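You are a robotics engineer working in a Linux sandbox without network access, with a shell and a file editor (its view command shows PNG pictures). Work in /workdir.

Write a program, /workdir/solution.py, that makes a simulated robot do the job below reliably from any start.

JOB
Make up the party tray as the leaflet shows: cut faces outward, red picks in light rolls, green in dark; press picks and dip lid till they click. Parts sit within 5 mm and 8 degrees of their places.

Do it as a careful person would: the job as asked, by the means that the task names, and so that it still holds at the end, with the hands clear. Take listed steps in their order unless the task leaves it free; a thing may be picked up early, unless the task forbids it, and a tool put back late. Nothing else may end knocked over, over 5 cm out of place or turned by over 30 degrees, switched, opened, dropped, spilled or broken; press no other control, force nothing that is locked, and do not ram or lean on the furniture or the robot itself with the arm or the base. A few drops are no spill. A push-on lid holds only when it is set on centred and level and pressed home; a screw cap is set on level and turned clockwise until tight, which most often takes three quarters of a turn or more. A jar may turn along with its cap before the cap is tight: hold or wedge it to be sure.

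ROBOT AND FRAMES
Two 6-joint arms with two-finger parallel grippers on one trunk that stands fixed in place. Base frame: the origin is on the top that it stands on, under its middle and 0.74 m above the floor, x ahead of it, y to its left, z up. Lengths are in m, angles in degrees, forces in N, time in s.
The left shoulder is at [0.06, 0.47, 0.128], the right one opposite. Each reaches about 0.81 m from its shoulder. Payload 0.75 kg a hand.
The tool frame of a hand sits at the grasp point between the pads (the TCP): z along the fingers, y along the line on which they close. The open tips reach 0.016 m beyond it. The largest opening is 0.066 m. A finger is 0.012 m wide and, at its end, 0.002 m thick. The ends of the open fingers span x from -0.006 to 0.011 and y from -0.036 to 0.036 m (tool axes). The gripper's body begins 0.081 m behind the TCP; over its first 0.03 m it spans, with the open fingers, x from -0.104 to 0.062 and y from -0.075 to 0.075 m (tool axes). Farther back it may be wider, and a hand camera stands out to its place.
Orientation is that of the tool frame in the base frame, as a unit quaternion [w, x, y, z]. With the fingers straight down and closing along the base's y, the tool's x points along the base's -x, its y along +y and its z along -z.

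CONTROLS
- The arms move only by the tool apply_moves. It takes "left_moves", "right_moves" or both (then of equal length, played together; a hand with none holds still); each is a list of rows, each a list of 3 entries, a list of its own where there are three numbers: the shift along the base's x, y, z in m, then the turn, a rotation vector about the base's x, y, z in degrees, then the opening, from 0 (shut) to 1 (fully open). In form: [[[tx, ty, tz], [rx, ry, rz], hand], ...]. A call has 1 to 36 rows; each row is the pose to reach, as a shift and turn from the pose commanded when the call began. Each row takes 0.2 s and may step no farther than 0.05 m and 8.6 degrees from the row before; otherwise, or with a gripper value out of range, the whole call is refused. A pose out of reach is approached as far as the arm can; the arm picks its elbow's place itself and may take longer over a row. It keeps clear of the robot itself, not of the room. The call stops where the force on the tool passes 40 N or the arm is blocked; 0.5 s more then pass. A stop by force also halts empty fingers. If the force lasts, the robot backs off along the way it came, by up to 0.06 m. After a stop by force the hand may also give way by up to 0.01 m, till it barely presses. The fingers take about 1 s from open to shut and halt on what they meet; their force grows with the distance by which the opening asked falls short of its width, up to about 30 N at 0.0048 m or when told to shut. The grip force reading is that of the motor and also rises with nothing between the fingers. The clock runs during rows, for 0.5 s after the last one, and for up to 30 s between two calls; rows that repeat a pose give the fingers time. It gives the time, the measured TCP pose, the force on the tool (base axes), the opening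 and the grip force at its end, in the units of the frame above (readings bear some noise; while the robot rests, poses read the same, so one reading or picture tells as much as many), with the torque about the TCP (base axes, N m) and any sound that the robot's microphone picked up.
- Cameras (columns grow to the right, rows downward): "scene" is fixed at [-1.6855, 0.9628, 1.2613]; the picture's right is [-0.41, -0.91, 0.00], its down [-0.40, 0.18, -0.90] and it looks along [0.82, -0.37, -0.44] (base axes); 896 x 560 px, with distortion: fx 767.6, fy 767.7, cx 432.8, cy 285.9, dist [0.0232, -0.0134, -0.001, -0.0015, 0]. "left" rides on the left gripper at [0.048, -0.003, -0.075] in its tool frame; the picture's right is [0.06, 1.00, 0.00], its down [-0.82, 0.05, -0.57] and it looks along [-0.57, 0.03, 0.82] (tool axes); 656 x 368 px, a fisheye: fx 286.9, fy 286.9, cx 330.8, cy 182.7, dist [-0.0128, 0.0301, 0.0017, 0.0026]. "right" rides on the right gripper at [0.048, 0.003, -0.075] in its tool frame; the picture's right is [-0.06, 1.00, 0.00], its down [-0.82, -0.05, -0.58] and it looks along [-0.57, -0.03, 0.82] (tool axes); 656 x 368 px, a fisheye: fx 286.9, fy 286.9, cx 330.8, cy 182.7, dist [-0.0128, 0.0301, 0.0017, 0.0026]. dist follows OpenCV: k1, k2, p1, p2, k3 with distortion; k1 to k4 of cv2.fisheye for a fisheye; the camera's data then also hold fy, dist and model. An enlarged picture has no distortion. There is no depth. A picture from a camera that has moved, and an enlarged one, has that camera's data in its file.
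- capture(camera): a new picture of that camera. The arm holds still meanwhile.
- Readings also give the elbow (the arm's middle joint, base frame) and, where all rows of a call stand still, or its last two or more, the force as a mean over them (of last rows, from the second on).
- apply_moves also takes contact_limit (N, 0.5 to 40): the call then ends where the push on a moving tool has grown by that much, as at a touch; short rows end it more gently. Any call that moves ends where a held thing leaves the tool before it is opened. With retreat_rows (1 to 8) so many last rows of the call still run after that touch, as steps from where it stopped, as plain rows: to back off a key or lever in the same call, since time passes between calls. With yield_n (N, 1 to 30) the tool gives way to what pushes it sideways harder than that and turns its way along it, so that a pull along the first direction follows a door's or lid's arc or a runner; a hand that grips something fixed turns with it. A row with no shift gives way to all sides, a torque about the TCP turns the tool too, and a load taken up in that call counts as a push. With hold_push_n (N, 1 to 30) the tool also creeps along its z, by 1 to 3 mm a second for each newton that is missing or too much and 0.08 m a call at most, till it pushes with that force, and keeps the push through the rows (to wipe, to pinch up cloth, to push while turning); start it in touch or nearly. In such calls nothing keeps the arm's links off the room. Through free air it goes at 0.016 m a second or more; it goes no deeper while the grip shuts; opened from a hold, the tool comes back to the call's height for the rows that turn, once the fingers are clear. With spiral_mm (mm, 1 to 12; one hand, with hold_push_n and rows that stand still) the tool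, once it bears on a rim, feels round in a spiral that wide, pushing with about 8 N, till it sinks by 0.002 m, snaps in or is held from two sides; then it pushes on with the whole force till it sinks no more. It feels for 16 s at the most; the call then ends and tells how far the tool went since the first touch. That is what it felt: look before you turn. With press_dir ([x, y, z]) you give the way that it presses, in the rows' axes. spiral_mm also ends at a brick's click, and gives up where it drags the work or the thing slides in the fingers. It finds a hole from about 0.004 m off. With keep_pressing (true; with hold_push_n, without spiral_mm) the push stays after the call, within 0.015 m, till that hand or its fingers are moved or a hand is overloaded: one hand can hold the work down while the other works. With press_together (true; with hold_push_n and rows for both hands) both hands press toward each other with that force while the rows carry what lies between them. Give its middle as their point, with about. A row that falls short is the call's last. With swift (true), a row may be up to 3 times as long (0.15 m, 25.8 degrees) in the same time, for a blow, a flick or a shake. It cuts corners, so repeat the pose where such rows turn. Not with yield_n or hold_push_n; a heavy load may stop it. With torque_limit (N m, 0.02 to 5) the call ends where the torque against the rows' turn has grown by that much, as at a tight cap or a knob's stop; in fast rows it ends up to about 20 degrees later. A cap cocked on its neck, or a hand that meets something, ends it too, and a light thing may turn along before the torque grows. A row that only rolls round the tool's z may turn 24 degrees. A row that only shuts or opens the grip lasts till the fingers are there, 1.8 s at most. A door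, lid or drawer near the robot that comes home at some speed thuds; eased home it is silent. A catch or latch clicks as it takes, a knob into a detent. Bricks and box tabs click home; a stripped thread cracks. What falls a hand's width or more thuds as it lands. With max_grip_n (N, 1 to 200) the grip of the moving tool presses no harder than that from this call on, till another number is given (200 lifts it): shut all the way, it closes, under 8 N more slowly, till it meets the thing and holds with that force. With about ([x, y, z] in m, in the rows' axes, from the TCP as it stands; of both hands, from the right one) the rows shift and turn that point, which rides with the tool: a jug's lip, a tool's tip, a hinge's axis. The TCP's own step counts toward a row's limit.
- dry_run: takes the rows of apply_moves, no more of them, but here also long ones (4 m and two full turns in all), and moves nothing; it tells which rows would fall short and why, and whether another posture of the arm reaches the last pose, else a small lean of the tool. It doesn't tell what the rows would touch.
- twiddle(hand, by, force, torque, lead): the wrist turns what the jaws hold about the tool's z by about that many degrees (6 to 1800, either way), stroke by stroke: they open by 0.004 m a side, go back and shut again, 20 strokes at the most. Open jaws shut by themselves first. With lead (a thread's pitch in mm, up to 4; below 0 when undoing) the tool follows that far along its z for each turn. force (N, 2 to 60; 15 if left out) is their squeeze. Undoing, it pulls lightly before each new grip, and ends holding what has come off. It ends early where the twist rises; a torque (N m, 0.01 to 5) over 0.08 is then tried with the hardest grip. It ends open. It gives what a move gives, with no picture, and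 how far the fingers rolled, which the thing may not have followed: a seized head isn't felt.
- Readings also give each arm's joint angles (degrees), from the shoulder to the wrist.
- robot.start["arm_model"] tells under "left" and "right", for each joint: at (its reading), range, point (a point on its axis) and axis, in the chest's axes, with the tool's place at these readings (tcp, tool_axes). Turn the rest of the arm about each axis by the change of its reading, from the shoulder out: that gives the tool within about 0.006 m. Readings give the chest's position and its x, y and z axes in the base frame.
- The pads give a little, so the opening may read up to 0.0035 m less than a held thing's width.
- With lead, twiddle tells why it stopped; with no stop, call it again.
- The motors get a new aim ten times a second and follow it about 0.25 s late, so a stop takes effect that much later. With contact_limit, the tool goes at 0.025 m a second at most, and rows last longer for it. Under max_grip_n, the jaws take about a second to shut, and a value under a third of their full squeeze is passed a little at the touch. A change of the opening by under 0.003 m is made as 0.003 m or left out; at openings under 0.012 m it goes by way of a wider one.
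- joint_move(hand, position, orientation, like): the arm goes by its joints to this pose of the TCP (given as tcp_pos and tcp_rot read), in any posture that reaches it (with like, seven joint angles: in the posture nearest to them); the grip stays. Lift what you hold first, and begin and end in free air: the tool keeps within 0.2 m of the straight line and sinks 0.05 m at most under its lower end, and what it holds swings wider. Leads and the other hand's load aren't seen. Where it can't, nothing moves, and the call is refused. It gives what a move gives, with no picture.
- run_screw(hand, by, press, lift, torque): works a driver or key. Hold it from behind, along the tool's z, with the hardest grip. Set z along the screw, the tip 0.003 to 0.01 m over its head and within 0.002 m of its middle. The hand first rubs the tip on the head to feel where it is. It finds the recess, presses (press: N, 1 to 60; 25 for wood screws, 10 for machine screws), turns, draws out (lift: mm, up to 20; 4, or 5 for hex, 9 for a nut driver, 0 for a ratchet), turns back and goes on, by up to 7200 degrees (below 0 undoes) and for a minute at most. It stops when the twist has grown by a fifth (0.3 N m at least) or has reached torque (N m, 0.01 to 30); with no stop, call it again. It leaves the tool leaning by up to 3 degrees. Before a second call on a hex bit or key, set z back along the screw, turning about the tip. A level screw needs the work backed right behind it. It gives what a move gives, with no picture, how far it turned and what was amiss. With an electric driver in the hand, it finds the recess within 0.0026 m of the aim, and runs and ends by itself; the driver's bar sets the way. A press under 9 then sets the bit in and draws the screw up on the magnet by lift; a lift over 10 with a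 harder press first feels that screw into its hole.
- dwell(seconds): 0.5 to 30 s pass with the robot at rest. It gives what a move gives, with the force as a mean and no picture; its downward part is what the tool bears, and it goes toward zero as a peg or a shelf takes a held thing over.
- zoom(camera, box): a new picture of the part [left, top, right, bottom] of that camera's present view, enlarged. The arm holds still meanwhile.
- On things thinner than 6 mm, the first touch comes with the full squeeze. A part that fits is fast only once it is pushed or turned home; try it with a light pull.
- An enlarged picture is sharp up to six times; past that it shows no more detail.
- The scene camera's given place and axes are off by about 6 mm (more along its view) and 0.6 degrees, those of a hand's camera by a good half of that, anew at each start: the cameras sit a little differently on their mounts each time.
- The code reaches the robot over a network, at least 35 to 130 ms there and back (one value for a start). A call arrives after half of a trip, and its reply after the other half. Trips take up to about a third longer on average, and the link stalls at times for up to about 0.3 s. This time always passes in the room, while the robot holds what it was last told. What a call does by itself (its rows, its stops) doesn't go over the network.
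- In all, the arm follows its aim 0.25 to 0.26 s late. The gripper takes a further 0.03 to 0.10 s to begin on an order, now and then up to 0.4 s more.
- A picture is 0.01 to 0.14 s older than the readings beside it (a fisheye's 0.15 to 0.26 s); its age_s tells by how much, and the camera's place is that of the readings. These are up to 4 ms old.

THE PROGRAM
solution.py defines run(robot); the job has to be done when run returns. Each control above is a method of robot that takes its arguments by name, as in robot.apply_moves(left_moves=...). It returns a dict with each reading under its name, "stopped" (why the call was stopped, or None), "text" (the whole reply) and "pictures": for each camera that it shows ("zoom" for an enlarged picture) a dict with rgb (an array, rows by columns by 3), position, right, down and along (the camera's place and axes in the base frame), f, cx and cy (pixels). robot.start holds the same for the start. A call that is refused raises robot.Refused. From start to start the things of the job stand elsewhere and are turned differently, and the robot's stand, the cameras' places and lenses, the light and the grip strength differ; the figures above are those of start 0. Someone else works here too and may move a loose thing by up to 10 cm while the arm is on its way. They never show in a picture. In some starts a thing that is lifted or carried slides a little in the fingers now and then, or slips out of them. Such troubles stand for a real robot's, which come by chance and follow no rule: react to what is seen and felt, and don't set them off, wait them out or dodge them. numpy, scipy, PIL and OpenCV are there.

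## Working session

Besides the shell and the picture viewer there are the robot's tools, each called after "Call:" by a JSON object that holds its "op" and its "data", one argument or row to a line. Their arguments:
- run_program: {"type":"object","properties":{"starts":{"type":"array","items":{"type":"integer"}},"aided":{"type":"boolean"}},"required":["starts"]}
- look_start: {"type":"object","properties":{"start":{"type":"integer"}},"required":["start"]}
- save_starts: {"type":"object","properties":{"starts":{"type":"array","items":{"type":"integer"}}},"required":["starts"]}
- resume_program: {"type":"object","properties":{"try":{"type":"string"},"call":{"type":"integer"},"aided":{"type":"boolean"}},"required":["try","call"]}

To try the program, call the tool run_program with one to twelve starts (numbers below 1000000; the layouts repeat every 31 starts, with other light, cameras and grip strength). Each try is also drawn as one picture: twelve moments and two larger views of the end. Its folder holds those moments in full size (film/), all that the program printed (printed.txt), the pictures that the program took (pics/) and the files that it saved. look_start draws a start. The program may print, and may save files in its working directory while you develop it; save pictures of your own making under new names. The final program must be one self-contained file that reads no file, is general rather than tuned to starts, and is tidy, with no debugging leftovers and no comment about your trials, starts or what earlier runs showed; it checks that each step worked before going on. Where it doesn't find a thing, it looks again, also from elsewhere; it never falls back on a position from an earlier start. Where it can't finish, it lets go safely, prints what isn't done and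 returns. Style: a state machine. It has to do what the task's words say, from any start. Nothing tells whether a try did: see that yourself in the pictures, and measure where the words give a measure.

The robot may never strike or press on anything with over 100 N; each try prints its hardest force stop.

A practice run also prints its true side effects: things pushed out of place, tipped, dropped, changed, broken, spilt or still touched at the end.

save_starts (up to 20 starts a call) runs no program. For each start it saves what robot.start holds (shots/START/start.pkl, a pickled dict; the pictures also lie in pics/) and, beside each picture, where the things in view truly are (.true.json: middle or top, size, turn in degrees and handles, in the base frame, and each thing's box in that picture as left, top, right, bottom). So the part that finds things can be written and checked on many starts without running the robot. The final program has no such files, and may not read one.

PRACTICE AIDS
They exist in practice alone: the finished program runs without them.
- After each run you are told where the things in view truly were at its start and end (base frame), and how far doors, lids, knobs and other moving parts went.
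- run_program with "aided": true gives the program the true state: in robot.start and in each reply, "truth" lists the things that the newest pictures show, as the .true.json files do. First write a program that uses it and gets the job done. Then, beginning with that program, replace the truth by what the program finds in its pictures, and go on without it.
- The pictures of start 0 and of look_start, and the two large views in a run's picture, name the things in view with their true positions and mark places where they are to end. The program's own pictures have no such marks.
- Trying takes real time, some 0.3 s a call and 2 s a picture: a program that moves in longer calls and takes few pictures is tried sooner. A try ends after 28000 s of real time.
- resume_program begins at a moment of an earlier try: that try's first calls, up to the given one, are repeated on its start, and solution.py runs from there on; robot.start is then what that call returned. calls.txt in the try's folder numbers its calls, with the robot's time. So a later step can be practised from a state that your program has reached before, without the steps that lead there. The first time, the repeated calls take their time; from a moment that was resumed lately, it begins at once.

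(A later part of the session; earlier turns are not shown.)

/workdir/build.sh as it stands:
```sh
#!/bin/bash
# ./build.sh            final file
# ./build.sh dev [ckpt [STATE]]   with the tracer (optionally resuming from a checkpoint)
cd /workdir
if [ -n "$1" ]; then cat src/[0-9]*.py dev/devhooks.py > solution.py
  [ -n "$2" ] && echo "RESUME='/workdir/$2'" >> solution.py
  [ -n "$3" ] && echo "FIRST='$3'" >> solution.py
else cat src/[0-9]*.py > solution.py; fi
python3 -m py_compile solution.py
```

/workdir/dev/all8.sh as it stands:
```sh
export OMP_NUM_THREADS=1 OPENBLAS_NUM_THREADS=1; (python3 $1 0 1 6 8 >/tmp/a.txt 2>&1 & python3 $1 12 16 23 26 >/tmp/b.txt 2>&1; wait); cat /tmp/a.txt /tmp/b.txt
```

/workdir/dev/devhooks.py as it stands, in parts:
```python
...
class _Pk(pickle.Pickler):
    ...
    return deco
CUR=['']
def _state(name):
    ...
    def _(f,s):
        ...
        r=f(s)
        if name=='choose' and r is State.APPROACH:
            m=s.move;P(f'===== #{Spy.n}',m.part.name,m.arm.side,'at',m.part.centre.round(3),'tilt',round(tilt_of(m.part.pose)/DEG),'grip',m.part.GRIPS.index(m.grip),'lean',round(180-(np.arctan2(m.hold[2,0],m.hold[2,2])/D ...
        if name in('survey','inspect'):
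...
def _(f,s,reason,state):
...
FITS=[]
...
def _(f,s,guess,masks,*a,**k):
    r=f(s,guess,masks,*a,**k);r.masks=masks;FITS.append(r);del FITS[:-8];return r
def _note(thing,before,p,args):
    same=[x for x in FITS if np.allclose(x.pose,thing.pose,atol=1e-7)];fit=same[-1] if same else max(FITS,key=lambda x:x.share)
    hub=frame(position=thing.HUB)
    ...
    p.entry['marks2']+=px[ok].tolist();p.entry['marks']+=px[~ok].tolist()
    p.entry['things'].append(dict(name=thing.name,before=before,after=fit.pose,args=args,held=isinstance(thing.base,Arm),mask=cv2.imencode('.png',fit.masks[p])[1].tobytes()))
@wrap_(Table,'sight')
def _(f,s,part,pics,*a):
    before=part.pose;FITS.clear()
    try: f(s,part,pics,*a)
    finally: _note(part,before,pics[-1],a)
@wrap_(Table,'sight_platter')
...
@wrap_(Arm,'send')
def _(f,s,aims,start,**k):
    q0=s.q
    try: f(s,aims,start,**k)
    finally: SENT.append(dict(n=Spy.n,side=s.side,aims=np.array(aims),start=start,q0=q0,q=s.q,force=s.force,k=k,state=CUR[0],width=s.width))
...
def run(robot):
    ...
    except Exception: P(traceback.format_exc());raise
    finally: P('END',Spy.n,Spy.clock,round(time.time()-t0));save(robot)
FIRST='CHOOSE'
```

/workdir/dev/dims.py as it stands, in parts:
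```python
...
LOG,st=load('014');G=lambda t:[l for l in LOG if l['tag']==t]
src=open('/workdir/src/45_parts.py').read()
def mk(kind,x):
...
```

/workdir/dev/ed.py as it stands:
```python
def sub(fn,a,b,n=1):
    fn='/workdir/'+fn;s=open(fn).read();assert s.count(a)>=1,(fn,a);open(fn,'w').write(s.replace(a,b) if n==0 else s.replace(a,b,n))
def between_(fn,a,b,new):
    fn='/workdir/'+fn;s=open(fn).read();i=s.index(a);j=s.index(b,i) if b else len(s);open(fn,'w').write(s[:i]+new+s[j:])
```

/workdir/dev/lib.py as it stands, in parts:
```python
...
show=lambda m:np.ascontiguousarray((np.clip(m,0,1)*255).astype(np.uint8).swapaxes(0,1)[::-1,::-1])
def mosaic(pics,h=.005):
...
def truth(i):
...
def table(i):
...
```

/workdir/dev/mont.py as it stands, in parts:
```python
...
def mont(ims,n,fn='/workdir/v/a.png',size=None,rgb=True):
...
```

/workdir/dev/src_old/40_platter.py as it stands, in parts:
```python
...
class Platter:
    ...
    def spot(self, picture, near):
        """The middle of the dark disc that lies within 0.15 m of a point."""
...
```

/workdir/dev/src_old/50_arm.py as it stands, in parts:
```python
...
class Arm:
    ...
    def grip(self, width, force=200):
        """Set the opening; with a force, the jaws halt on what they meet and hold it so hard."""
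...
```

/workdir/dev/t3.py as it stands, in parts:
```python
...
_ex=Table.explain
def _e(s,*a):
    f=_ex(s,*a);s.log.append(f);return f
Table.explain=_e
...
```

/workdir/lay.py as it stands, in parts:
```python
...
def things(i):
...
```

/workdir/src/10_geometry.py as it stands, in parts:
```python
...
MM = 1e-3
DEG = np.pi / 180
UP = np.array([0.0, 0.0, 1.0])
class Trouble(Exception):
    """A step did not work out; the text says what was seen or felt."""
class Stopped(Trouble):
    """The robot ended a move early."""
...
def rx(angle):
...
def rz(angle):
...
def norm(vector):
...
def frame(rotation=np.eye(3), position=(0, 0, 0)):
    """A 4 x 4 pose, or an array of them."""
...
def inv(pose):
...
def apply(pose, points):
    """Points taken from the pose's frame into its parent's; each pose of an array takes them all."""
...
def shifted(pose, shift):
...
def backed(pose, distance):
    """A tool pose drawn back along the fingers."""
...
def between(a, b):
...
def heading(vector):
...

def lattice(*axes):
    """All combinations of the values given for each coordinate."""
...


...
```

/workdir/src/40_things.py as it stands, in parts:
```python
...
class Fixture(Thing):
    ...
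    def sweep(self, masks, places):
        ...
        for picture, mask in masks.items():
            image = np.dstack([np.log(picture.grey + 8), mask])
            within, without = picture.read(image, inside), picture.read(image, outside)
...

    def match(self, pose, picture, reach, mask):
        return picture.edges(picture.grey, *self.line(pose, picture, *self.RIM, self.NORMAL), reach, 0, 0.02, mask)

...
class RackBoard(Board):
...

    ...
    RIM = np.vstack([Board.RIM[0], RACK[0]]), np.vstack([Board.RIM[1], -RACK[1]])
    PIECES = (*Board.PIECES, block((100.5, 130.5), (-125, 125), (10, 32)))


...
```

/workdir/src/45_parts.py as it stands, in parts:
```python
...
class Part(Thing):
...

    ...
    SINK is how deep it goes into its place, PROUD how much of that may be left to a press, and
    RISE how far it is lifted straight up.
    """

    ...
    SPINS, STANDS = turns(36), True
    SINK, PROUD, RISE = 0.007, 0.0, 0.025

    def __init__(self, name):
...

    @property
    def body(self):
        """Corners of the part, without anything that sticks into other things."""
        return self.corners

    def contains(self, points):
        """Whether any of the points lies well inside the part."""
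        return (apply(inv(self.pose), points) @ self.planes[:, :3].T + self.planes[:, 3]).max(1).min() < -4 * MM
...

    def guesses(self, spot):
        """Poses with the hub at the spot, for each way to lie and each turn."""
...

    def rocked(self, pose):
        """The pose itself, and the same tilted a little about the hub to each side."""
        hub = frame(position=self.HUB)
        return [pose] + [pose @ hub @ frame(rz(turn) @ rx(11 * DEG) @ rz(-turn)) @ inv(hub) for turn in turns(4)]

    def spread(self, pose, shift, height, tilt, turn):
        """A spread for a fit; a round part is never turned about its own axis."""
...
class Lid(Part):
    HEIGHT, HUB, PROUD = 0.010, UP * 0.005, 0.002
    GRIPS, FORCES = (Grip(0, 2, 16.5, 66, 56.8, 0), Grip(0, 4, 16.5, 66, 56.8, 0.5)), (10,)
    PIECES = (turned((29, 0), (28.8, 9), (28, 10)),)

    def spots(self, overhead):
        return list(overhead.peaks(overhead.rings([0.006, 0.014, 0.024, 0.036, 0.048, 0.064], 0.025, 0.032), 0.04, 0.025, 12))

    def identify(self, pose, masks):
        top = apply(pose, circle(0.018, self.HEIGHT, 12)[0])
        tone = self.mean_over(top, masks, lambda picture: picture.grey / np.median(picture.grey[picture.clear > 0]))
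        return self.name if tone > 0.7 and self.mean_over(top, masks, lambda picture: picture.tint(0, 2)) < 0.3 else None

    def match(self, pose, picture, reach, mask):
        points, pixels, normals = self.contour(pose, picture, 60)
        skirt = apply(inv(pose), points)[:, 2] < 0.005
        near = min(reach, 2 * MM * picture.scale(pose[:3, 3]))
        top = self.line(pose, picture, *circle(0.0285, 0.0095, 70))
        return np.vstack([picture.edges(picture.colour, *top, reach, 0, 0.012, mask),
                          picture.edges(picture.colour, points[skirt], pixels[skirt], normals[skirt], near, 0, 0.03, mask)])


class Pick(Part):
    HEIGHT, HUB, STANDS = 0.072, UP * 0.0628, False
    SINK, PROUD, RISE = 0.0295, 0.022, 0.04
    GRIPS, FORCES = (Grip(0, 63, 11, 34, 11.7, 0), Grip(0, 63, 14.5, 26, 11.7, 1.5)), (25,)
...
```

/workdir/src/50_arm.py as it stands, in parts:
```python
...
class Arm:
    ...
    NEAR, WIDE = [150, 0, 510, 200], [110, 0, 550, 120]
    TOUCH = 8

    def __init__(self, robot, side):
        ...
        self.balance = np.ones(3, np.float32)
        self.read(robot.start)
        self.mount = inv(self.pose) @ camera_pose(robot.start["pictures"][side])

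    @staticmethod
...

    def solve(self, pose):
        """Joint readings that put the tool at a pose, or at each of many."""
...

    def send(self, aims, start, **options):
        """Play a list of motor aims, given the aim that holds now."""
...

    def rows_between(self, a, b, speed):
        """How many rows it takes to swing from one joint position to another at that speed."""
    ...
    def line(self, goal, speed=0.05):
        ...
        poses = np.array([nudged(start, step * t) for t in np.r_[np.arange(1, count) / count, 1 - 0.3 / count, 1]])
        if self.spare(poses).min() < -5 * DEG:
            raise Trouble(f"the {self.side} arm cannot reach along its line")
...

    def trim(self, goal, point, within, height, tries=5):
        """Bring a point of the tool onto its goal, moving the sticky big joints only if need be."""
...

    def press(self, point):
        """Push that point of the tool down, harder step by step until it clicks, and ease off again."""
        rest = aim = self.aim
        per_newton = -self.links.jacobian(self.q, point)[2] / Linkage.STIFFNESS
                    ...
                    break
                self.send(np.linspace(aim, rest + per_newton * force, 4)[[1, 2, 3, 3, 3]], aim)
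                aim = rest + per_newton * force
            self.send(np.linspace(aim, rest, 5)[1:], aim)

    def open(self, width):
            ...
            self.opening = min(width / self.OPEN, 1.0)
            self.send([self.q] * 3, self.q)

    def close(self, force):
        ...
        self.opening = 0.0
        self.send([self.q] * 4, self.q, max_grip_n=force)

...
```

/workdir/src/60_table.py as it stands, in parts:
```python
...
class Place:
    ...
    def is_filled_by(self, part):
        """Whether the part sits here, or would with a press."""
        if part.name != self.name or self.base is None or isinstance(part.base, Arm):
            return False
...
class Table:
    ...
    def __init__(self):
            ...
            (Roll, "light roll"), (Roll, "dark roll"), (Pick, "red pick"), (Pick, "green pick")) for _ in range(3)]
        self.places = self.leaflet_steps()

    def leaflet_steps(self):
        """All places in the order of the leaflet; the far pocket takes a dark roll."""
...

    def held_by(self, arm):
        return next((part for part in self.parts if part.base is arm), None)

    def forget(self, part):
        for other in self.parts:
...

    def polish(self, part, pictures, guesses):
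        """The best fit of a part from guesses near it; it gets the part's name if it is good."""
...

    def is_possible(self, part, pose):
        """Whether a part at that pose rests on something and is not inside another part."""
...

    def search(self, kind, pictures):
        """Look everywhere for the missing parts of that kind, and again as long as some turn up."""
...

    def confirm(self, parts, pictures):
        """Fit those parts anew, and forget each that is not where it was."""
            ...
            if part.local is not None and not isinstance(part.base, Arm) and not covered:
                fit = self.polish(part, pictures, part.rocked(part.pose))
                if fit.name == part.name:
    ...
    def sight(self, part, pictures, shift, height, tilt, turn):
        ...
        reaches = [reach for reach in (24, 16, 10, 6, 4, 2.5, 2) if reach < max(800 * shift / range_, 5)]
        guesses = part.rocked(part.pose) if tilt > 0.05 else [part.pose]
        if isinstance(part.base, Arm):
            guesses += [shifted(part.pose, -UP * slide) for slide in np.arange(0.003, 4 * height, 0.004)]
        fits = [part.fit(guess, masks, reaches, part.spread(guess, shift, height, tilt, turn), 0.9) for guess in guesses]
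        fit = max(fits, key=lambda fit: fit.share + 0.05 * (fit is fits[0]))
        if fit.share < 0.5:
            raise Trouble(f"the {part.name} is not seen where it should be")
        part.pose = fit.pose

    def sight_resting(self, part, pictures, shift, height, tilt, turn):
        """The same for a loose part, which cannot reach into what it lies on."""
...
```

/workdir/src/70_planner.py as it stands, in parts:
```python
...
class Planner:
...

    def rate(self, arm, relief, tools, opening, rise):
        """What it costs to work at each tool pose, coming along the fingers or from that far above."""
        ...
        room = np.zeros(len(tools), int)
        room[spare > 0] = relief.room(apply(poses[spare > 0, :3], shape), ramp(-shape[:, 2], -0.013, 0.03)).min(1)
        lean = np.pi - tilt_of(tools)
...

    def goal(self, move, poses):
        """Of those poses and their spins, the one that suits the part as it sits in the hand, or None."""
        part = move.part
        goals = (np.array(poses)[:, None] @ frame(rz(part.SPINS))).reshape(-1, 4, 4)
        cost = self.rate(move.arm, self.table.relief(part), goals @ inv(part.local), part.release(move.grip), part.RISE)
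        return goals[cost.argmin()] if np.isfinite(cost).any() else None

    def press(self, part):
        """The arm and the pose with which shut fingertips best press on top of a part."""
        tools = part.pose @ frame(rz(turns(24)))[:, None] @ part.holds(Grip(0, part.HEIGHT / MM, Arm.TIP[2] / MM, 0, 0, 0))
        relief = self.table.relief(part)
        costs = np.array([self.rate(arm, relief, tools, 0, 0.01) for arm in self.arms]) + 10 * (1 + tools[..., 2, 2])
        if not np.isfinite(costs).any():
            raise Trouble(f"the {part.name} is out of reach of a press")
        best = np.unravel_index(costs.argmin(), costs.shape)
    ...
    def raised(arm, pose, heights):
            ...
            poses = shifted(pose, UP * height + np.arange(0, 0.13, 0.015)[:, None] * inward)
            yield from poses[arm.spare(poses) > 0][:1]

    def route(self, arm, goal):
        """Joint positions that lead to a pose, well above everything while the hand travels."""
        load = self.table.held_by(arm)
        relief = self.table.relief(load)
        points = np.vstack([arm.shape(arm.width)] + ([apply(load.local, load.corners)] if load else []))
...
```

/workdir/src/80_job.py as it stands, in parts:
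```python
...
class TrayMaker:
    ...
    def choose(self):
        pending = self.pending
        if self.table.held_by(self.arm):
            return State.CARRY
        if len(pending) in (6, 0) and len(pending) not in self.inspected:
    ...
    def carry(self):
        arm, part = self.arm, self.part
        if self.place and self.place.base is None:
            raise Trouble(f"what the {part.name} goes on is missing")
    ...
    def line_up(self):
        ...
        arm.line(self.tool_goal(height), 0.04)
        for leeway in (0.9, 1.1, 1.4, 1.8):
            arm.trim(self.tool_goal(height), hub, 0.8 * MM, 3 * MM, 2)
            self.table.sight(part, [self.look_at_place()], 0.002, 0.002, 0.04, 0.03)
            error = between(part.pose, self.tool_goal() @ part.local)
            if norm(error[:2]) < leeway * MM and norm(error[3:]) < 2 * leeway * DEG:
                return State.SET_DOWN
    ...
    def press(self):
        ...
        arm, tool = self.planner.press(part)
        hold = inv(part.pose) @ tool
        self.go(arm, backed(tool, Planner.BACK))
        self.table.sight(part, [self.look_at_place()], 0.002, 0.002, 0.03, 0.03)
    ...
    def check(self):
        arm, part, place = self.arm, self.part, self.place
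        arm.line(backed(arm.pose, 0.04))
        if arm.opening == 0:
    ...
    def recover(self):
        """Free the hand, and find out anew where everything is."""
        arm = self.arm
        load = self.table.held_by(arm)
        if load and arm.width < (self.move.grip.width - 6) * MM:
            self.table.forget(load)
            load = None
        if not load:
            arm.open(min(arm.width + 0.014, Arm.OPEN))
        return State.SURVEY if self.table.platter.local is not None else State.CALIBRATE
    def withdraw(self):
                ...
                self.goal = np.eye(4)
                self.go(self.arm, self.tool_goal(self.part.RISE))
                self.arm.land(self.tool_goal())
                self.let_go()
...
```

```bash
cd /workdir && cp -r src dev/src_021 && cat > /tmp/e1.py <<'E'
exec(open('/workdir/dev/ed.py').read())
A='src/50_arm.py'
sub(A,'''        self.read(robot.start)
        self.mount''','''        self.read(robot.start)
        self.aim = self.q
        self.mount''')
between_(A,'''    @property
    def aim(self):''','''    def solve(''','')
between_(A,'    def send(','    def rows_between','''    def send(self, aims, **options):
        """Play a list of motor aims, one a row."""
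        origin = self.links.forward(self.aim)
        steps = [between(origin, self.links.forward(aim)) for aim in aims]
        rows = [[step[:3].tolist(), (step[3:] / DEG).tolist(), self.opening] for step in steps]
        try:
            reply = self.robot.apply_moves(**{self.side + "_moves": rows}, **options)
        except self.robot.Refused as refusal:
            raise Trouble(f"the {self.side} arm refused a move: {refusal}") from refusal
        self.read(reply)
        self.aim = aims[-1]
        if reply["stopped"]:
            self.aim = self.q + self.links.sag_and_stick(self.q)[0]
            raise Stopped(f"the {self.side} arm stopped: {reply['stopped']}")

    def follow(self, path):
        """Run through joint positions, one a row, leading each motor by its sag and friction.

        The aim of a joint that stays goes to the middle of its dead band, where it does not slip.
        A share of what the joints end up off is taken for a lasting error of the aim.
        """
        aims, last = [], self.q
        for q in path:
            sag, stick = self.links.sag_and_stick(q)
            self.slack = np.where(np.abs(q - last) > 0.002 * DEG, np.clip(self.slack + 40 * (q - last), -stick, stick), self.slack / 2)
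            aims.append(q + sag + self.slack)
            last = q
        self.send(aims + aims[-1:])
        self.aim = self.aim + 0.3 * (self.q - last)

''')
sub(A,'''                self.send(np.linspace(aim, rest + per_newton * force, 4)[[1, 2, 3, 3, 3]], aim)
                aim = rest + per_newton * force
            self.send(np.linspace(aim, rest, 5)[1:], aim)''','''                self.send(np.linspace(self.aim, rest + per_newton * force, 4)[[1, 2, 3, 3, 3]])
            self.send(np.linspace(self.aim, rest, 5)[1:])''')
sub(A,'rest = aim = self.aim','rest = self.aim')
sub(A,'self.send([self.q] * 3, self.q)','self.send([self.aim] * 3)')
sub(A,'self.send([self.q] * 4, self.q, max_grip_n=force)','self.send([self.aim] * 4, max_grip_n=force)')
sub(A,'''    def trim(''','''    def retreat(self, distance):
        """Draw back along the fingers by that much, or by as much of it as is in reach."""
        poses = backed(self.pose, np.linspace(distance, 0, 9)[:, None])
        self.line(poses[np.argmax(self.spare(poses) > self.STRETCH)])

    def trim(''')
sub(A,'self.spare(poses).min() < -5 * DEG','self.spare(poses).min() < min(self.STRETCH, self.spare(start)) - 2 * DEG')
sub(A,'    TOUCH = 8\n','    TOUCH, STRETCH = 8, -4 * DEG\n')

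P='src/45_parts.py'
sub(P,'''    def guesses(self, spot):''','''    def guesses(self, spot, relief):''')
sub(P,'''    def rocked(self, pose):
        """The pose itself, and the same tilted a little about the hub to each side."""
        hub = frame(position=self.HUB)
        return [pose] + [pose @ hub @ frame(rz(turn) @ rx(11 * DEG) @ rz(-turn)) @ inv(hub) for turn in turns(4)]
''','''    def variants(self, pose, relief):
        """The pose itself, and the same tilted a little about the hub to each side."""
        hub = frame(position=self.HUB)
        return [pose, *(pose @ hub @ frame(tilts(11 * DEG, 4)) @ inv(hub))]
''')
sub(P,'''    def rocked(self, pose):
        return [pose] if self.stuck_in(pose) else super().rocked(pose)

    def stuck_in(self, pose):
        return tilt_of(pose) < 20 * DEG and not isinstance(self.base, Arm)
''','''    def variants(self, pose, relief):
        return [pose] if self.stuck_in(pose) else super().variants(pose, relief)

    def stuck_in(self, pose):
        return tilt_of(pose) < 20 * DEG and not self.held
''')
sub(P,'''    @property
    def body(self):
        """Corners''','''    @property
    def held(self):
        return isinstance(self.base, Arm)

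    @property
    def body(self):
        """Corners''')
sub(P,'''    PIECES = (turned((29, 0), (28.8, 9), (28, 10)),)

''','''    PIECES = (turned((29, 0), (28.8, 9), (28, 10)),)
    UNDERSIDE = turned((28.5, 0), (22, 6.5))

    def settled(self, spot, relief):
        """The lowest pose at a spot that keeps the lid's underside on top of what lies there."""
        poses = frame(tilts(np.arange(28) * DEG, 36), spot)
        points = apply(poses, self.UNDERSIDE)
        lifts = (relief.under(points) - points[..., 2]).max(1)
        return shifted(poses[lifts.argmin()], UP * lifts.min())

    def guesses(self, spot, relief):
        """A picture hardly shows how a flat lid is tilted, so that is taken from what it lies on."""
        poses = [self.settled(near, relief) for near in (spot, *(spot + circle(0.004, 0, 6)[0]))]
        return [pose for k, pose in enumerate(poses) if not any(np.allclose(pose[2], other[2], atol=0.002) for other in poses[:k])]

    def variants(self, pose, relief):
        return super().variants(pose, relief) if self.held else self.guesses(pose[:3, 3], relief)

    def spread(self, pose, shift, height, tilt, turn):
        return super().spread(pose, shift, min(height, 0.002 if self.held else 0.001), min(tilt, 0.015), turn)

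''')
G='src/10_geometry.py'
sub(G,'''def lattice(''','''def tilts(angles, count):
    """Rotations that tilt by each of the angles toward that many sides."""
    sides = rz(turns(count))[:, None]
    return (sides @ rx(np.atleast_1d(angles)) @ np.swapaxes(sides, -1, -2)).reshape(-1, 3, 3)


def lattice(''')
T='src/40_things.py'
sub(T,'''    PIECES = (*Board.PIECES, block((100.5''','''    HOLES = lattice([0.1155], np.arange(-2.5, 3) * 0.042, [0.008])
    PIECES = (*Board.PIECES, block((100.5''')

B='src/60_table.py'
sub(B,'isinstance(part.base, Arm)','part.held',0)
between_(B,'    def held_by(','    def forget','''    @property
    def load(self):
        """The part that is in a hand, if any."""
        return next((part for part in self.parts if part.held), None)

''')
sub(B,'''        self.places = self.leaflet_steps()
''','''        self.places = self.leaflet_steps()
        self.mirages = []
''')
between_(B,'    def polish(','    def is_possible','''    def merit(self, part, fit):
        """The share of a fit, raised if it is upright and lowered if a closer look has belied it before."""
        belied = sum(kind is type(part) and norm(apply(pose, part.HUB) - apply(fit.pose, part.HUB)) < 0.01 and
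                     pose[2, :3] @ fit.pose[2, :3] > 0.8 for kind, pose in self.mirages)
        return fit.share + 0.12 * (tilt_of(fit.pose) < 30 * DEG) - 0.2 * belied

    def polish(self, part, pictures, guesses):
        """The best fit of a part from guesses near it; it gets the part's name if it is good."""
        part.pose = guesses[0]
        masks = self.masks(self.best_views(pictures, part.centre), part)
        fits = [part.fit(guess, masks, (6, 4, 3, 2.5, 2), part.spread(guess, 0.005, 0.004, 0.1, 0.15), 0.8) for guess in guesses]
        fit = max(fits, key=lambda fit: self.merit(part, fit))
        fit.name = part.identify(fit.pose, masks) if fit.share > 0.55 and fit.count > 70 else None
        return fit

    def explain(self, part, spot, pictures, relief, again=True):
        """The pose in which a missing part best explains what is seen at a spot."""
        guesses = list(part.guesses(spot, relief))
        part.pose = guesses[0]
        masks = self.masks(self.best_views(pictures, spot, 3), part)
        fits = [part.fit(guess, masks, (20, 14, 9, 6, 4), part.spread(guess, 0.012, 0.007, 0.3, 0.4), 1.0) for guess in guesses]
        fits.sort(key=lambda fit: -fit.share)
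        upright = [fit for fit in fits[3:] if tilt_of(fit.pose) < 30 * DEG]
        fits = [self.polish(part, pictures, [fit.pose for fit in fits[:3] + upright[:2]])]
        if fits[0].share > 0.45:
            fits = [self.polish(part, pictures, part.variants(fits[0].pose, relief))]
            if again and self.merit(part, fits[0]) < 0.9:
                fits.append(self.explain(part, apply(fits[0].pose, part.HUB), pictures, relief, False))
        part.pose = None
        return max(fits, key=lambda fit: self.merit(part, fit))

''')
between_(B,'    def search(','    def confirm','''    def identify(self, missing, spots, pictures):
        """Give poses to those of the missing parts that are seen at the spots."""
        sample, relief = missing[0], self.relief()
        fits = [self.explain(sample, spot, pictures, relief) for spot in spots]
        for fit in sorted(fits, key=lambda fit: -self.merit(sample, fit)):
            part = next((part for part in missing if part.name == fit.name and part.local is None), None)
            if part and self.is_possible(part, fit.pose):
                part.pose = fit.pose
        return [part for part in missing if part.local is None]

    def search(self, kind, pictures):
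        """Look for the missing parts of that kind: picks in the rack, then anywhere while some turn up."""
        missing = [part for part in self.parts if isinstance(part, kind) and part.local is None]
        if missing and kind is Pick:
            holes = apply(self.rack.pose, RackBoard.HOLES + Pick.HUB)
            free = [hole for hole in holes if all(norm(hole - part.centre) > 0.015 for part in self.found)]
            missing = self.identify(missing, free, pictures)
        while missing:
            spots = missing[0].spots(Overhead(self.masks(pictures), self.relief()))
            spots += [apply(place.pose, kind.HUB) for place in self.places
                      if kind.PROUD and place.base and any(place.name == part.name for part in missing)]
            before, missing = missing, self.identify(missing, spots, pictures)
            if missing == before:
                return

''')
sub(B,'fit = self.polish(part, pictures, part.rocked(part.pose))','fit = self.polish(part, pictures, part.variants(part.pose, self.relief(part)))')
sub(B,'''        guesses = part.rocked(part.pose) if tilt > 0.05 else [part.pose]
''','''        guesses = part.variants(part.pose, self.relief(part)) if tilt > 0.05 else [part.pose]
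''')
sub(B,'fit.share + 0.05 * (fit is fits[0])','fit.share + 0.07 * (fit is fits[0])')
sub(B,'''        if fit.share < 0.5:
            raise Trouble(f"the {part.name} is not seen''','''        if fit.share < 0.5:
            if not part.held:
                self.mirages.append((type(part), part.pose))
                self.forget(part)
            raise Trouble(f"the {part.name} is not seen''')

L='src/70_planner.py'
sub(L,'def rate(self, arm, relief, tools, opening, rise):','def rate(self, arm, relief, tools, opening, rise, stretch=0.0):')
sub(L,'''room[spare > 0] = relief.room(apply(poses[spare > 0, :3], shape)''','''room[spare > stretch] = relief.room(apply(poses[spare > stretch, :3], shape)''')
between_(L,'    def goal(','    def press','''    def goal(self, move, poses):
        """Of those poses and their spins, the one that suits the part as it sits in the hand, or None.

        The part is tilted a little if the hand cannot get there otherwise.
        """
        part, relief = move.part, self.table.relief(move.part)
        for leans in (np.eye(3)[None], tilts(2 * DEG, 8), tilts(4 * DEG, 8)):
            goals = (np.array(poses)[:, None, None] @ frame(leans)[:, None] @ frame(rz(part.SPINS))).reshape(-1, 4, 4)
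            cost = self.rate(move.arm, relief, goals @ inv(part.local), part.release(move.grip), part.RISE, Arm.STRETCH / 2)
            if np.isfinite(cost).any():
                return goals[cost.argmin()]
        return None

''')
sub(L,'yield from poses[arm.spare(poses) > 0][:1]','yield from poses[arm.spare(poses) > Arm.STRETCH / 2][:1]')
sub(L,'''        load = self.table.held_by(arm)
''','''        load = next((part for part in self.table.parts if part.base is arm), None)
''')

J='src/80_job.py'
sub(J,'''        if self.table.held_by(self.arm):
            return State.CARRY''','''        if self.table.load:
            return State.CARRY''')
sub(J,'''        arm, part = self.arm, self.part
        if self.place and self.place.base is None:''','''        arm, part = self.move.arm, self.part
        if self.place and self.place.base is None:''')
sub(J,'for leeway in (0.9, 1.1, 1.4, 1.8):','for leeway in part.LEEWAY * np.array([1, 1.2, 1.5, 2]):')
sub(J,'''arm.trim(self.tool_goal(height), hub, 0.8 * MM, 3 * MM, 2)''','''arm.trim(self.tool_goal(height), hub, 0.8 * leeway, 3 * MM, 2)''')
sub(J,'if norm(error[:2]) < leeway * MM and norm(error[3:]) < 2 * leeway * DEG:','if norm(error[:2]) < leeway and norm(error[3:]) < 2 * DEG * leeway / MM:')
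sub(J,'arm.line(backed(arm.pose, 0.04))','arm.retreat(0.04)')
sub(J,'''        hold = inv(part.pose) @ tool
''','''        hold = inv(part.pose) @ tool
''')
sub(J,'''        arm = self.arm
        load = self.table.held_by(arm)
        if load and arm.width < (self.move.grip.width - 6) * MM:
            self.table.forget(load)
            load = None
        if not load:
            arm.open(min(arm.width + 0.014, Arm.OPEN))''','''        load = self.table.load
        arm = load.base if load else self.arm
        if load and arm.width < (self.move.grip.width - 6) * MM:
            self.table.forget(load)
        if not self.table.load and arm.opening == 0:
            arm.open(min(arm.width + 0.014, Arm.OPEN))''')
sub(J,'if self.table.held_by(self.arm):\n                self.put_aside()','if self.table.load:\n                self.put_aside()')
sub(J,'self.go(self.arm, self.tool_goal(self.part.RISE))\n                self.arm.land','self.go(self.move.arm, self.tool_goal(self.part.RISE))\n                self.arm.land')
sub(P,'''    SINK, PROUD, RISE = 0.007, 0.0, 0.025
''','''    SINK, PROUD, RISE, LEEWAY = 0.007, 0.0, 0.025, 0.0014
''')
sub(P,'''and
    RISE how far it is lifted straight up.''','''RISE how
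    far it is lifted straight up and LEEWAY how closely it has to be lined up.''')
sub(P,'HEIGHT, HUB, PROUD = 0.010, UP * 0.005, 0.002','HEIGHT, HUB, PROUD, LEEWAY = 0.010, UP * 0.005, 0.002, 0.001')

D='dev/devhooks.py'
sub(D,'del FITS[:-8]','del FITS[:-80]')
sub(D,'''def _(f,s,aims,start,**k):
    q0=s.q
    try: f(s,aims,start,**k)''','''def _(f,s,aims,**k):
    q0=s.q;start=s.aim
    try: f(s,aims,**k)''')
sub(D,'''        r=f(s)
        if name=='choose' ''','''        t0=time.process_time()
        try: r=f(s)
        finally: CPU[name]=round(CPU.get(name,0)+time.process_time()-t0,1)
        if name=='choose' ''')
sub(D,"CUR=['']","CUR=[''];CPU={}")
sub(D,"round(time.time()-t0));save","round(time.time()-t0),CPU);save")
sub(D,'''    finally: _note(part,before,pics[-1],a)''','''    finally: _note(part,before,pics[-1],a,held)''')
sub(D,"before=part.pose;FITS.clear()\n    try: f(s,part","before=part.pose;held=part.held;FITS.clear()\n    try: f(s,part")
sub(D,"def _note(thing,before,p,args):\n    same=[x for x in FITS if np.allclose","def _note(thing,before,p,args,held=False):\n    same=[x for x in FITS if thing.local is not None and np.allclose")
sub(D,"held=isinstance(thing.base,Arm)","held=held")
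sub('dev/t3.py',"f=_ex(s,*a);s.log.append(f);return f","f=_ex(s,*a);f.merit=s.merit(a[0],f);s.log.append(f);return f")
E
python3 /tmp/e1.py && grep -n "rocked\|held_by\|\.merit" src/*.py; ./build.sh dev && time bash dev/all8.sh dev/t3.py
```

```text
src/60_table.py:133:        fit = max(fits, key=lambda fit: self.merit(part, fit))
src/60_table.py:148:            if again and self.merit(part, fits[0]) < 0.9:
src/60_table.py:151:        return max(fits, key=lambda fit: self.merit(part, fit))
src/60_table.py:163:        for fit in sorted(fits, key=lambda fit: -self.merit(sample, fit)):
START 0
Roll 13 s 0.96/390/l/0 0.91/398/d/1 0.87/368/l/0 0.86/307/l/0 0.86/354/d/13 0.79/345/d/17 0.39/158/-/9 0.37/150/-/12
Cup 6 s 0.93/285/d/0 0.92/284/d/0 0.84/71/d/83 0.84/71/d/83 0.59/129/d/80
Pick 4 s 0.87/184/r/0 0.84/166/r/0 0.81/177/r/0 0.80/160/g/0 0.79/165/g/0 0.72/152/g/1 0.72/152/g/1
Lid 7 s 0.76/301/-/0 0.76/301/-/0 0.71/276/d/0 0.71/276/d/0 0.61/242/-/11
    green pick [ 6.5  1.2 -2.5] 0 2
START 1
Roll 23 s 0.95/379/l/0 0.94/369/d/1 0.91/370/d/1 0.89/308/l/24 0.86/385/l/1 0.86/321/d/20 0.38/104/-/22 0.33/110/-/28
Cup 9 s 0.89/372/d/3 0.88/369/d/3 0.94/58/-/159 0.94/58/-/159 0.64/135/d/176
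Pick 6 s 0.83/170/g/0 0.72/151/r/0 0.72/151/r/0 0.70/150/g/0 0.70/150/g/0 0.69/148/g/0 0.68/147/g/0 0.68/144/r/0
Lid 9 s 0.83/322/d/18 0.69/274/-/7 0.69/274/-/7 0.61/243/-/10 0.61/243/-/10
    red pick [-0.6  0.9 -7.3] 0 2
    green pick [-0.7  1.1 -6.5] 0 2
START 6
Roll 13 s 0.95/352/l/0 0.90/290/d/1 0.83/344/d/16 0.82/325/l/2 0.80/235/l/1 0.79/249/d/1 0.37/147/-/18 0.31/128/-/19
Cup 9 s 0.88/330/d/3 0.87/326/d/2 0.85/112/d/19 0.85/112/d/19 0.65/139/d/175
Pick 3 s 0.93/185/r/1 0.91/201/g/0 0.91/196/r/0 0.89/185/g/0 0.88/189/r/0 0.85/183/g/0
Lid 8 s 0.82/290/d/0 0.65/259/-/0 0.63/250/-/0 0.59/235/-/9 0.57/228/-/9
START 8
Roll 13 s 0.96/377/d/1 0.93/384/l/0 0.91/307/l/15 0.90/372/d/1 0.89/391/d/20 0.89/319/l/0 0.38/152/-/16 0.34/146/-/11
Cup 7 s 0.87/221/d/80 0.86/220/d/80 0.86/168/d/74 0.86/168/d/74 0.70/140/d/171
Pick 4 s 0.92/195/r/0 0.89/192/r/0 0.89/191/g/1 0.87/187/g/0 0.77/161/r/0 0.77/161/r/0 0.75/160/g/0 0.75/160/g/0
Lid 8 s 0.91/355/d/0 0.67/267/-/0 0.65/261/-/7 0.62/249/-/9 0.61/243/-/9
START 12
Roll 12 s 0.97/363/l/15 0.96/376/d/1 0.90/362/l/1 0.83/355/d/15 0.81/339/l/1 0.80/237/d/1 0.38/158/-/15 0.38/152/-/11
Cup 6 s 0.82/333/d/5 0.81/331/d/5 0.69/145/d/147 0.69/145/d/147 0.58/124/d/175
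Pick 4 s 0.93/186/r/0 0.86/181/r/0 0.84/173/r/0 0.84/173/r/0 0.82/174/g/0 0.78/159/g/0 0.78/159/g/0 0.76/169/g/0
Lid 7 s 0.84/308/d/12 0.68/271/-/7 0.67/266/-/7 0.59/236/-/10 0.59/236/-/10
    dip cup [-2.9  2.8  1.7] 5 0
    green pick [-2.8  0.2  5.9] 0 2
START 16
Roll 13 s 0.96/367/l/2 0.93/369/l/17 0.91/379/d/1 0.91/381/d/14 0.89/341/l/19 0.86/368/d/1 0.39/169/-/8 0.30/125/-/14
Cup 8 s 0.94/364/d/20 0.93/363/d/21 0.60/130/d/102 0.60/130/d/102 0.60/33/-/66
Pick 12 s 0.94/199/r/0 0.90/192/g/0 0.89/184/r/0 0.89/182/g/0 0.88/191/r/0 0.88/183/g/0 0.62/178/-/76 0.62/178/-/76
Lid 8 s 0.94/365/d/0 0.71/279/-/0 0.71/279/-/0 0.59/236/-/9 0.58/234/-/11
START 23
Roll 13 s 0.95/415/l/25 0.91/400/l/12 0.91/374/l/2 0.89/332/d/1 0.87/369/d/0 0.83/259/d/13 0.43/164/-/5 0.38/147/-/9
Cup 8 s 0.92/384/d/24 0.92/383/d/24 0.68/40/-/59 0.67/34/-/145 0.62/133/d/164
Pick 13 s 0.95/198/r/0 0.93/195/g/0 0.93/194/r/0 0.92/191/r/0 0.91/196/g/0 0.82/171/g/0 0.62/126/g/0 0.62/126/g/0
Lid 10 s 0.90/238/d/11 0.69/277/-/8 0.69/277/-/8 0.61/239/-/11 0.61/239/-/11
    dip cup [-1.1 -0.3 -0.6] 24 19
START 26
Roll 14 s 0.94/359/d/2 0.93/263/l/12 0.88/329/l/13 0.87/351/d/0 0.81/302/d/2 0.77/334/l/11 0.76/331/l/11 0.44/166/-/12
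Cup 7 s 0.96/151/d/14 0.96/151/d/14 0.99/67/-/167 0.85/350/d/2 0.85/349/d/2
Pick 3 s 0.93/185/r/0 0.92/191/g/0 0.91/184/r/0 0.89/187/g/0 0.89/186/r/0 0.86/181/g/0
Lid 8 s 0.95/278/d/0 0.77/304/-/7 0.73/288/-/0 0.64/256/-/10 0.64/255/-/9
    light roll [4.8 5.  0.4] 12 14
real	2m44.483s
user	5m15.164s
sys	0m2.432s
```

```bash
cd /workdir && cat > dev/g3.py <<'E'
exec(open('/workdir/dev/lib.py').read())
for i in (0,1,6,8,12,16,23,26):
    arms,pics,T=table(i)
    print(i,sorted([(apply(inv(T.rack.pose),p.pose[:3,3])*1e3).round().astype(int).tolist() for p in T.parts if isinstance(p,Pick)],key=lambda v:v[1]))
    l=T.parts[1];tr=[t for t in truth(i) if 'lid' in t['name']];print('    lid',l.centre,round(tilt_of(l.pose)/DEG),[(t['centre'],t['tilt']) for t in tr])
E
python3 dev/g3.py
```

```text
0 [[120, -106, 8], [117, -64, 11], [117, -22, 12], [117, 20, 12], [117, 61, 13], [117, 103, 10]]
    lid [ 0.687 -0.286  0.004] 0 [([0.688, -0.289, 0.005], 0)]
1 [[120, -106, 6], [121, -64, 12], [121, -21, 3], [120, 21, 4], [123, 60, 7], [123, 102, 6]]
    lid [ 0.286 -0.469  0.013] 18 [([0.292, -0.465, 0.015], 21)]
6 [[118, -106, 11], [118, -64, 11], [117, -22, 11], [117, 20, 11], [117, 61, 12], [118, 103, 10]]
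    lid [ 0.643 -0.253  0.005] 0 [([0.646, -0.248, 0.005], 0)]
8 [[118, -106, 10], [116, -64, 13], [116, -22, 13], [115, 20, 14], [116, 61, 12], [116, 103, 11]]
    lid [ 0.406 -0.527  0.005] 0 [([0.403, -0.527, 0.005], 0)]
12 [[119, -104, 8], [117, -63, 13], [115, -21, 15], [115, 21, 15], [116, 62, 16], [117, 103, 10]]
    lid [ 0.51 -0.38  0.01] 12 [([0.516, -0.381, 0.011], 12)]
16 [[77, -809, 10], [81, -767, 11], [87, -726, 11], [92, -684, 11], [98, -642, 11], [104, -601, 11]]
    lid [ 0.184 -0.189  0.004] 0 [([0.178, -0.193, 0.005], 0)]
23 [[63, -736, 10], [56, -694, 9], [50, -653, 9], [43, -612, 10], [37, -570, 10], [30, -529, 10]]
    lid [ 0.13  -0.299  0.009] 11 [([0.125, -0.301, 0.011], 12)]
26 [[117, -107, 10], [117, -65, 10], [117, -23, 10], [117, 19, 10], [117, 61, 10], [117, 103, 10]]
    lid [ 0.236 -0.393  0.015] 0 [([0.237, -0.392, 0.015], 0)]
```

```bash
cd /workdir && cat > dev/g4.py <<'E'
exec(open('/workdir/dev/lib.py').read())
ims=[]
for i in (0,1,6,8,12,16,23,26):
    arms,pics,T=table(i)
    if i in (16,23): ims.append(show(mosaic(pics,.032)/255))
    for p in T.parts: p.local=None
    masks=T.masks(pics);step=.008
    places = lattice(np.arange(0.26, 0.45, step), np.arange(0.18, 0.46, step), np.arange(-15, 16, 3) * DEG)
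    out=[]
    for s in (1,-1):
        b=Board('b');b.locate(masks,places*[1,s,1])
        sc=[]
        for t in (0,np.pi):
          pose=b.pose@frame(rz(t))
          pts,o=RackBoard.RACK
          ins,outs=(apply(pose,pts+o*side*.006) for side in(-1,1))
          tot=n=0
          for p,m in masks.items():
            im=np.dstack([np.log(p.grey+8),m]);a,c=p.read(im,ins),p.read(im,outs);ok=a[:,1]*c[:,1]>.99
            tot+=(np.clip((c-a)[:,0],-.15,.15)*ok).sum();n+=ok.sum()
          rows=np.vstack([p.edges(p.grey,*Thing.line(pose,p,pts,o),6,0,.02,m) for p,m in masks.items()])
          sc.append((round(tot/n,3),round((rows[:,7]>0).mean(),2)))
        out.append((b.centre.round(3).tolist(),round(heading(b.pose[:3,0])/DEG),sc))
    print(i,out,[ (t['centre'],t['yaw']) for t in truth(i) if 'cutt' in t['name']])
mont(ims,2)
E
python3 dev/g4.py
```

```text
0 [([0.329, 0.313, -0.0], 3, [(np.float64(-0.015), np.float64(0.18)), (np.float64(0.02), np.float64(0.33))]), ([0.326, -0.332, -0.0], 4, [(np.float64(0.048), np.float64(0.9)), (np.float64(0.003), np.float64(0.16))])] [([0.334, 0.314, 0.005], -87.0)]
1 [([0.363, 0.315, -0.0], -3, [(np.float64(-0.009), np.float64(0.38)), (np.float64(-0.005), np.float64(0.24))]), ([0.36, -0.326, -0.0], 1, [(np.float64(0.032), np.float64(0.83)), (np.float64(-0.009), np.float64(0.12))])] [([0.365, 0.319, 0.005], -93.0)]
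6 [([0.341, 0.358, -0.0], -5, [(np.float64(0.02), np.float64(0.28)), (np.float64(-0.005), np.float64(0.3))]), ([0.296, -0.295, -0.0], 3, [(np.float64(-0.023), np.float64(0.14)), (np.float64(0.029), np.float64(0.37))])] [([0.358, -0.289, 0.016], -86.0), ([0.339, 0.364, 0.005], -95.0)]
8 [([0.345, 0.327, -0.0], 0, [(np.float64(-0.019), np.float64(0.25)), (np.float64(-0.033), np.float64(0.24))]), ([0.36, -0.313, -0.0], 0, [(np.float64(0.018), np.float64(0.87)), (np.float64(-0.003), np.float64(0.09))])] [([0.356, -0.312, 0.016], -90.0)]
12 [([0.349, 0.309, -0.0], 5, [(np.float64(-0.003), np.float64(0.32)), (np.float64(0.015), np.float64(0.15))]), ([0.322, -0.334, -0.0], 5, [(np.float64(0.034), np.float64(0.89)), (np.float64(-0.017), np.float64(0.15))])] [([0.33, -0.334, 0.016], -85.0)]
16 [([0.372, 0.284, -0.0], 2, [(np.float64(0.011), np.float64(0.33)), (np.float64(-0.027), np.float64(0.15))]), ([0.311, -0.399, -0.0], -6, [(np.float64(-0.028), np.float64(0.18)), (np.float64(0.025), np.float64(0.51))])] [([0.364, -0.41, 0.016], -96.0)]
23 [([0.376, 0.259, -0.0], 2, [(np.float64(-0.016), np.float64(0.31)), (np.float64(0.019), np.float64(0.19))]), ([0.329, -0.392, -0.0], 11, [(np.float64(0.019), np.float64(0.89)), (np.float64(-0.018), np.float64(0.15))])] [([0.372, 0.257, 0.005], -88.0)]
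26 [([0.368, 0.311, -0.0], 2, [(np.float64(-0.032), np.float64(0.27)), (np.float64(-0.002), np.float64(0.15))]), ([0.327, -0.321, -0.0], 2, [(np.float64(0.055), np.float64(0.89)), (np.float64(-0.019), np.float64(0.16))])] [([0.328, -0.319, 0.016], -87.0)]
```

View /workdir/v/a.png

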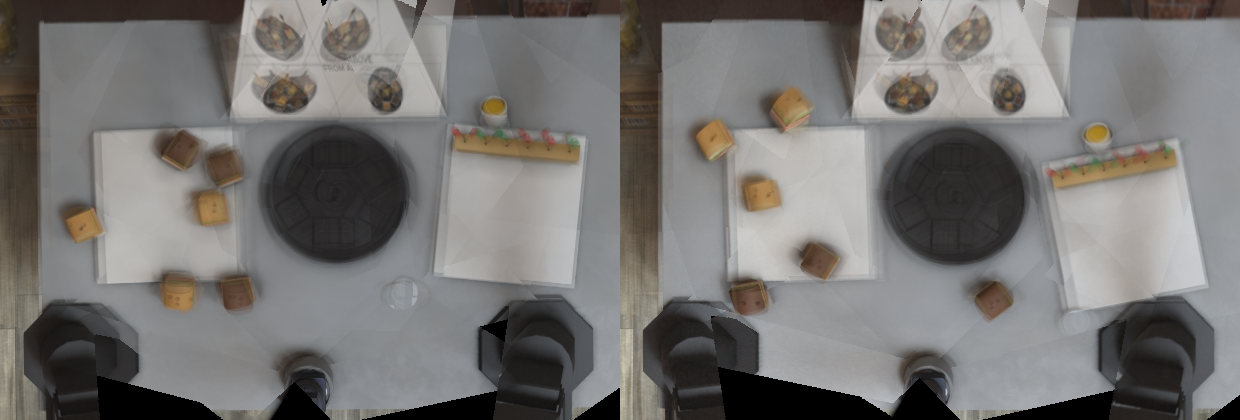

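```bash
cd /workdir && cat > /tmp/e2.py <<'E'
exec(open('/workdir/dev/ed.py').read())
T='src/40_things.py'
sub(T,"image = np.dstack([np.log(picture.grey + 8), mask])","image = np.dstack([np.log(picture.blue + 8), mask])")
sub(T,"return picture.edges(picture.grey, *self.line(pose, picture, *self.RIM, self.NORMAL), reach, 0, 0.02, mask)","return picture.edges(picture.blue, *self.line(pose, picture, *self.RIM, self.NORMAL), reach, 0, 0.02, mask)")
sub(T,"HOLES = lattice([0.1155], np.arange(-2.5, 3) * 0.042, [0.008])","HOLES = lattice([0.1155], np.arange(-2.5, 3) * 0.042, [0.01])")
B='src/60_table.py'
sub(B,"return fit.share + 0.12 * (tilt_of(fit.pose) < 30 * DEG) - 0.2 * belied","return fit.share * ramp(fit.count, -400, 200) + 0.12 * (tilt_of(fit.pose) < 30 * DEG) - 0.2 * belied")
sub(B,"raised if it is upright and lowered if a closer look has belied it before.","raised if it is upright, lowered if it has few edges or a close look belied it.")
E
python3 /tmp/e2.py; cat > dev/g5.py <<'E'
exec(open('/workdir/dev/lib.py').read())
for i in map(int,sys.argv[1:]):
    arms,pics,T=table(i);picks=[p.pose[:3,3] for p in T.parts if isinstance(p,Pick)]
    for p in T.parts: p.local=None
    t=time.process_time();T.find_fixtures(pics)
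    print(i,round(time.process_time()-t),[(b.centre[:2].round(3).tolist(),round(heading(b.pose[:3,0])/DEG)) for b in(T.rack,T.board,T.leaflet)],[(t['centre'][:2],t['yaw']+90) for t in truth(i) if t['name'][:4] in('cutt','leaf')])
    print('    ',(apply(inv(T.rack.pose),np.array(picks)).mean(0)*1e3).round())
E
bash dev/all8.sh dev/g5.py; python3 - <<'E'
import sys;sys.path.insert(0,'/workdir')
from lay import *
for nm,f in (('rack',lambda t:t['name'][:4]=='cutt' and t['centre'][2]>.01),('board',lambda t:t['name'][:4]=='cutt' and t['centre'][2]<.01),('leaf',lambda t:t['name'][:4]=='leaf')):
    a=np.array([t['centre'][:2]+[t['yaw']] for i in range(31) for t in things(i) if f(t)]);print(nm,len(a),a.min(0),a.max(0))
E
```

```text
0 4 [([0.325, -0.332], 4), ([0.329, 0.313], 3), ([0.55, -0.013], 1)] [([0.334, 0.314], 3.0), ([0.649, -0.015], 0.0)]
     [118.  -1.  11.]
1 4 [([0.359, -0.326], 1), ([0.363, 0.315], -3), ([0.552, 0.0], 0)] [([0.365, 0.319], -3.0)]
     [117.  -1.   6.]
6 4 [([0.354, -0.292], 3), ([0.341, 0.358], -5), ([0.555, 0.044], 0)] [([0.358, -0.289], 4.0), ([0.339, 0.364], -5.0), ([0.651, 0.051], 1.0)]
     [117.  -1.  11.]
8 4 [([0.359, -0.313], 0), ([0.345, 0.327], 0), ([0.558, -0.012], 0)] [([0.356, -0.312], 0.0)]
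     [116.  -1.  12.]
12 4 [([0.322, -0.334], 5), ([0.349, 0.309], 5), ([0.552, -0.009], 1)] [([0.33, -0.334], 5.0)]
     [116.  -0.  13.]
16 4 [([0.37, -0.405], -5), ([0.372, 0.284], 2), ([0.558, -0.054], 0)] [([0.364, -0.41], -6.0)]
     [117.  -1.  11.]
23 4 [([0.329, -0.392], 11), ([0.376, 0.259], 2), ([0.558, -0.058], 0)] [([0.372, 0.257], 2.0)]
     [117.  -2.  10.]
26 4 [([0.326, -0.321], 2), ([0.368, 0.311], 2), ([0.556, -0.015], -1)] [([0.328, -0.319], 3.0)]
     [117.  -2.  10.]
rack 21 [  0.328  -0.41  -99.   ] [  0.375  -0.289 -85.   ]
board 19 [  0.334   0.257 -97.   ] [  0.375   0.364 -86.   ]
leaf 8 [ 6.46e-01 -6.00e-02 -9.20e+01] [ 6.51e-01  5.10e-02 -8.90e+01]
```

```bash
cd /workdir && sed -i 's/HOLES = lattice(\[0.1155\]/HOLES = lattice([0.1165]/' src/40_things.py && ./build.sh dev
```

```text
(no output)
```

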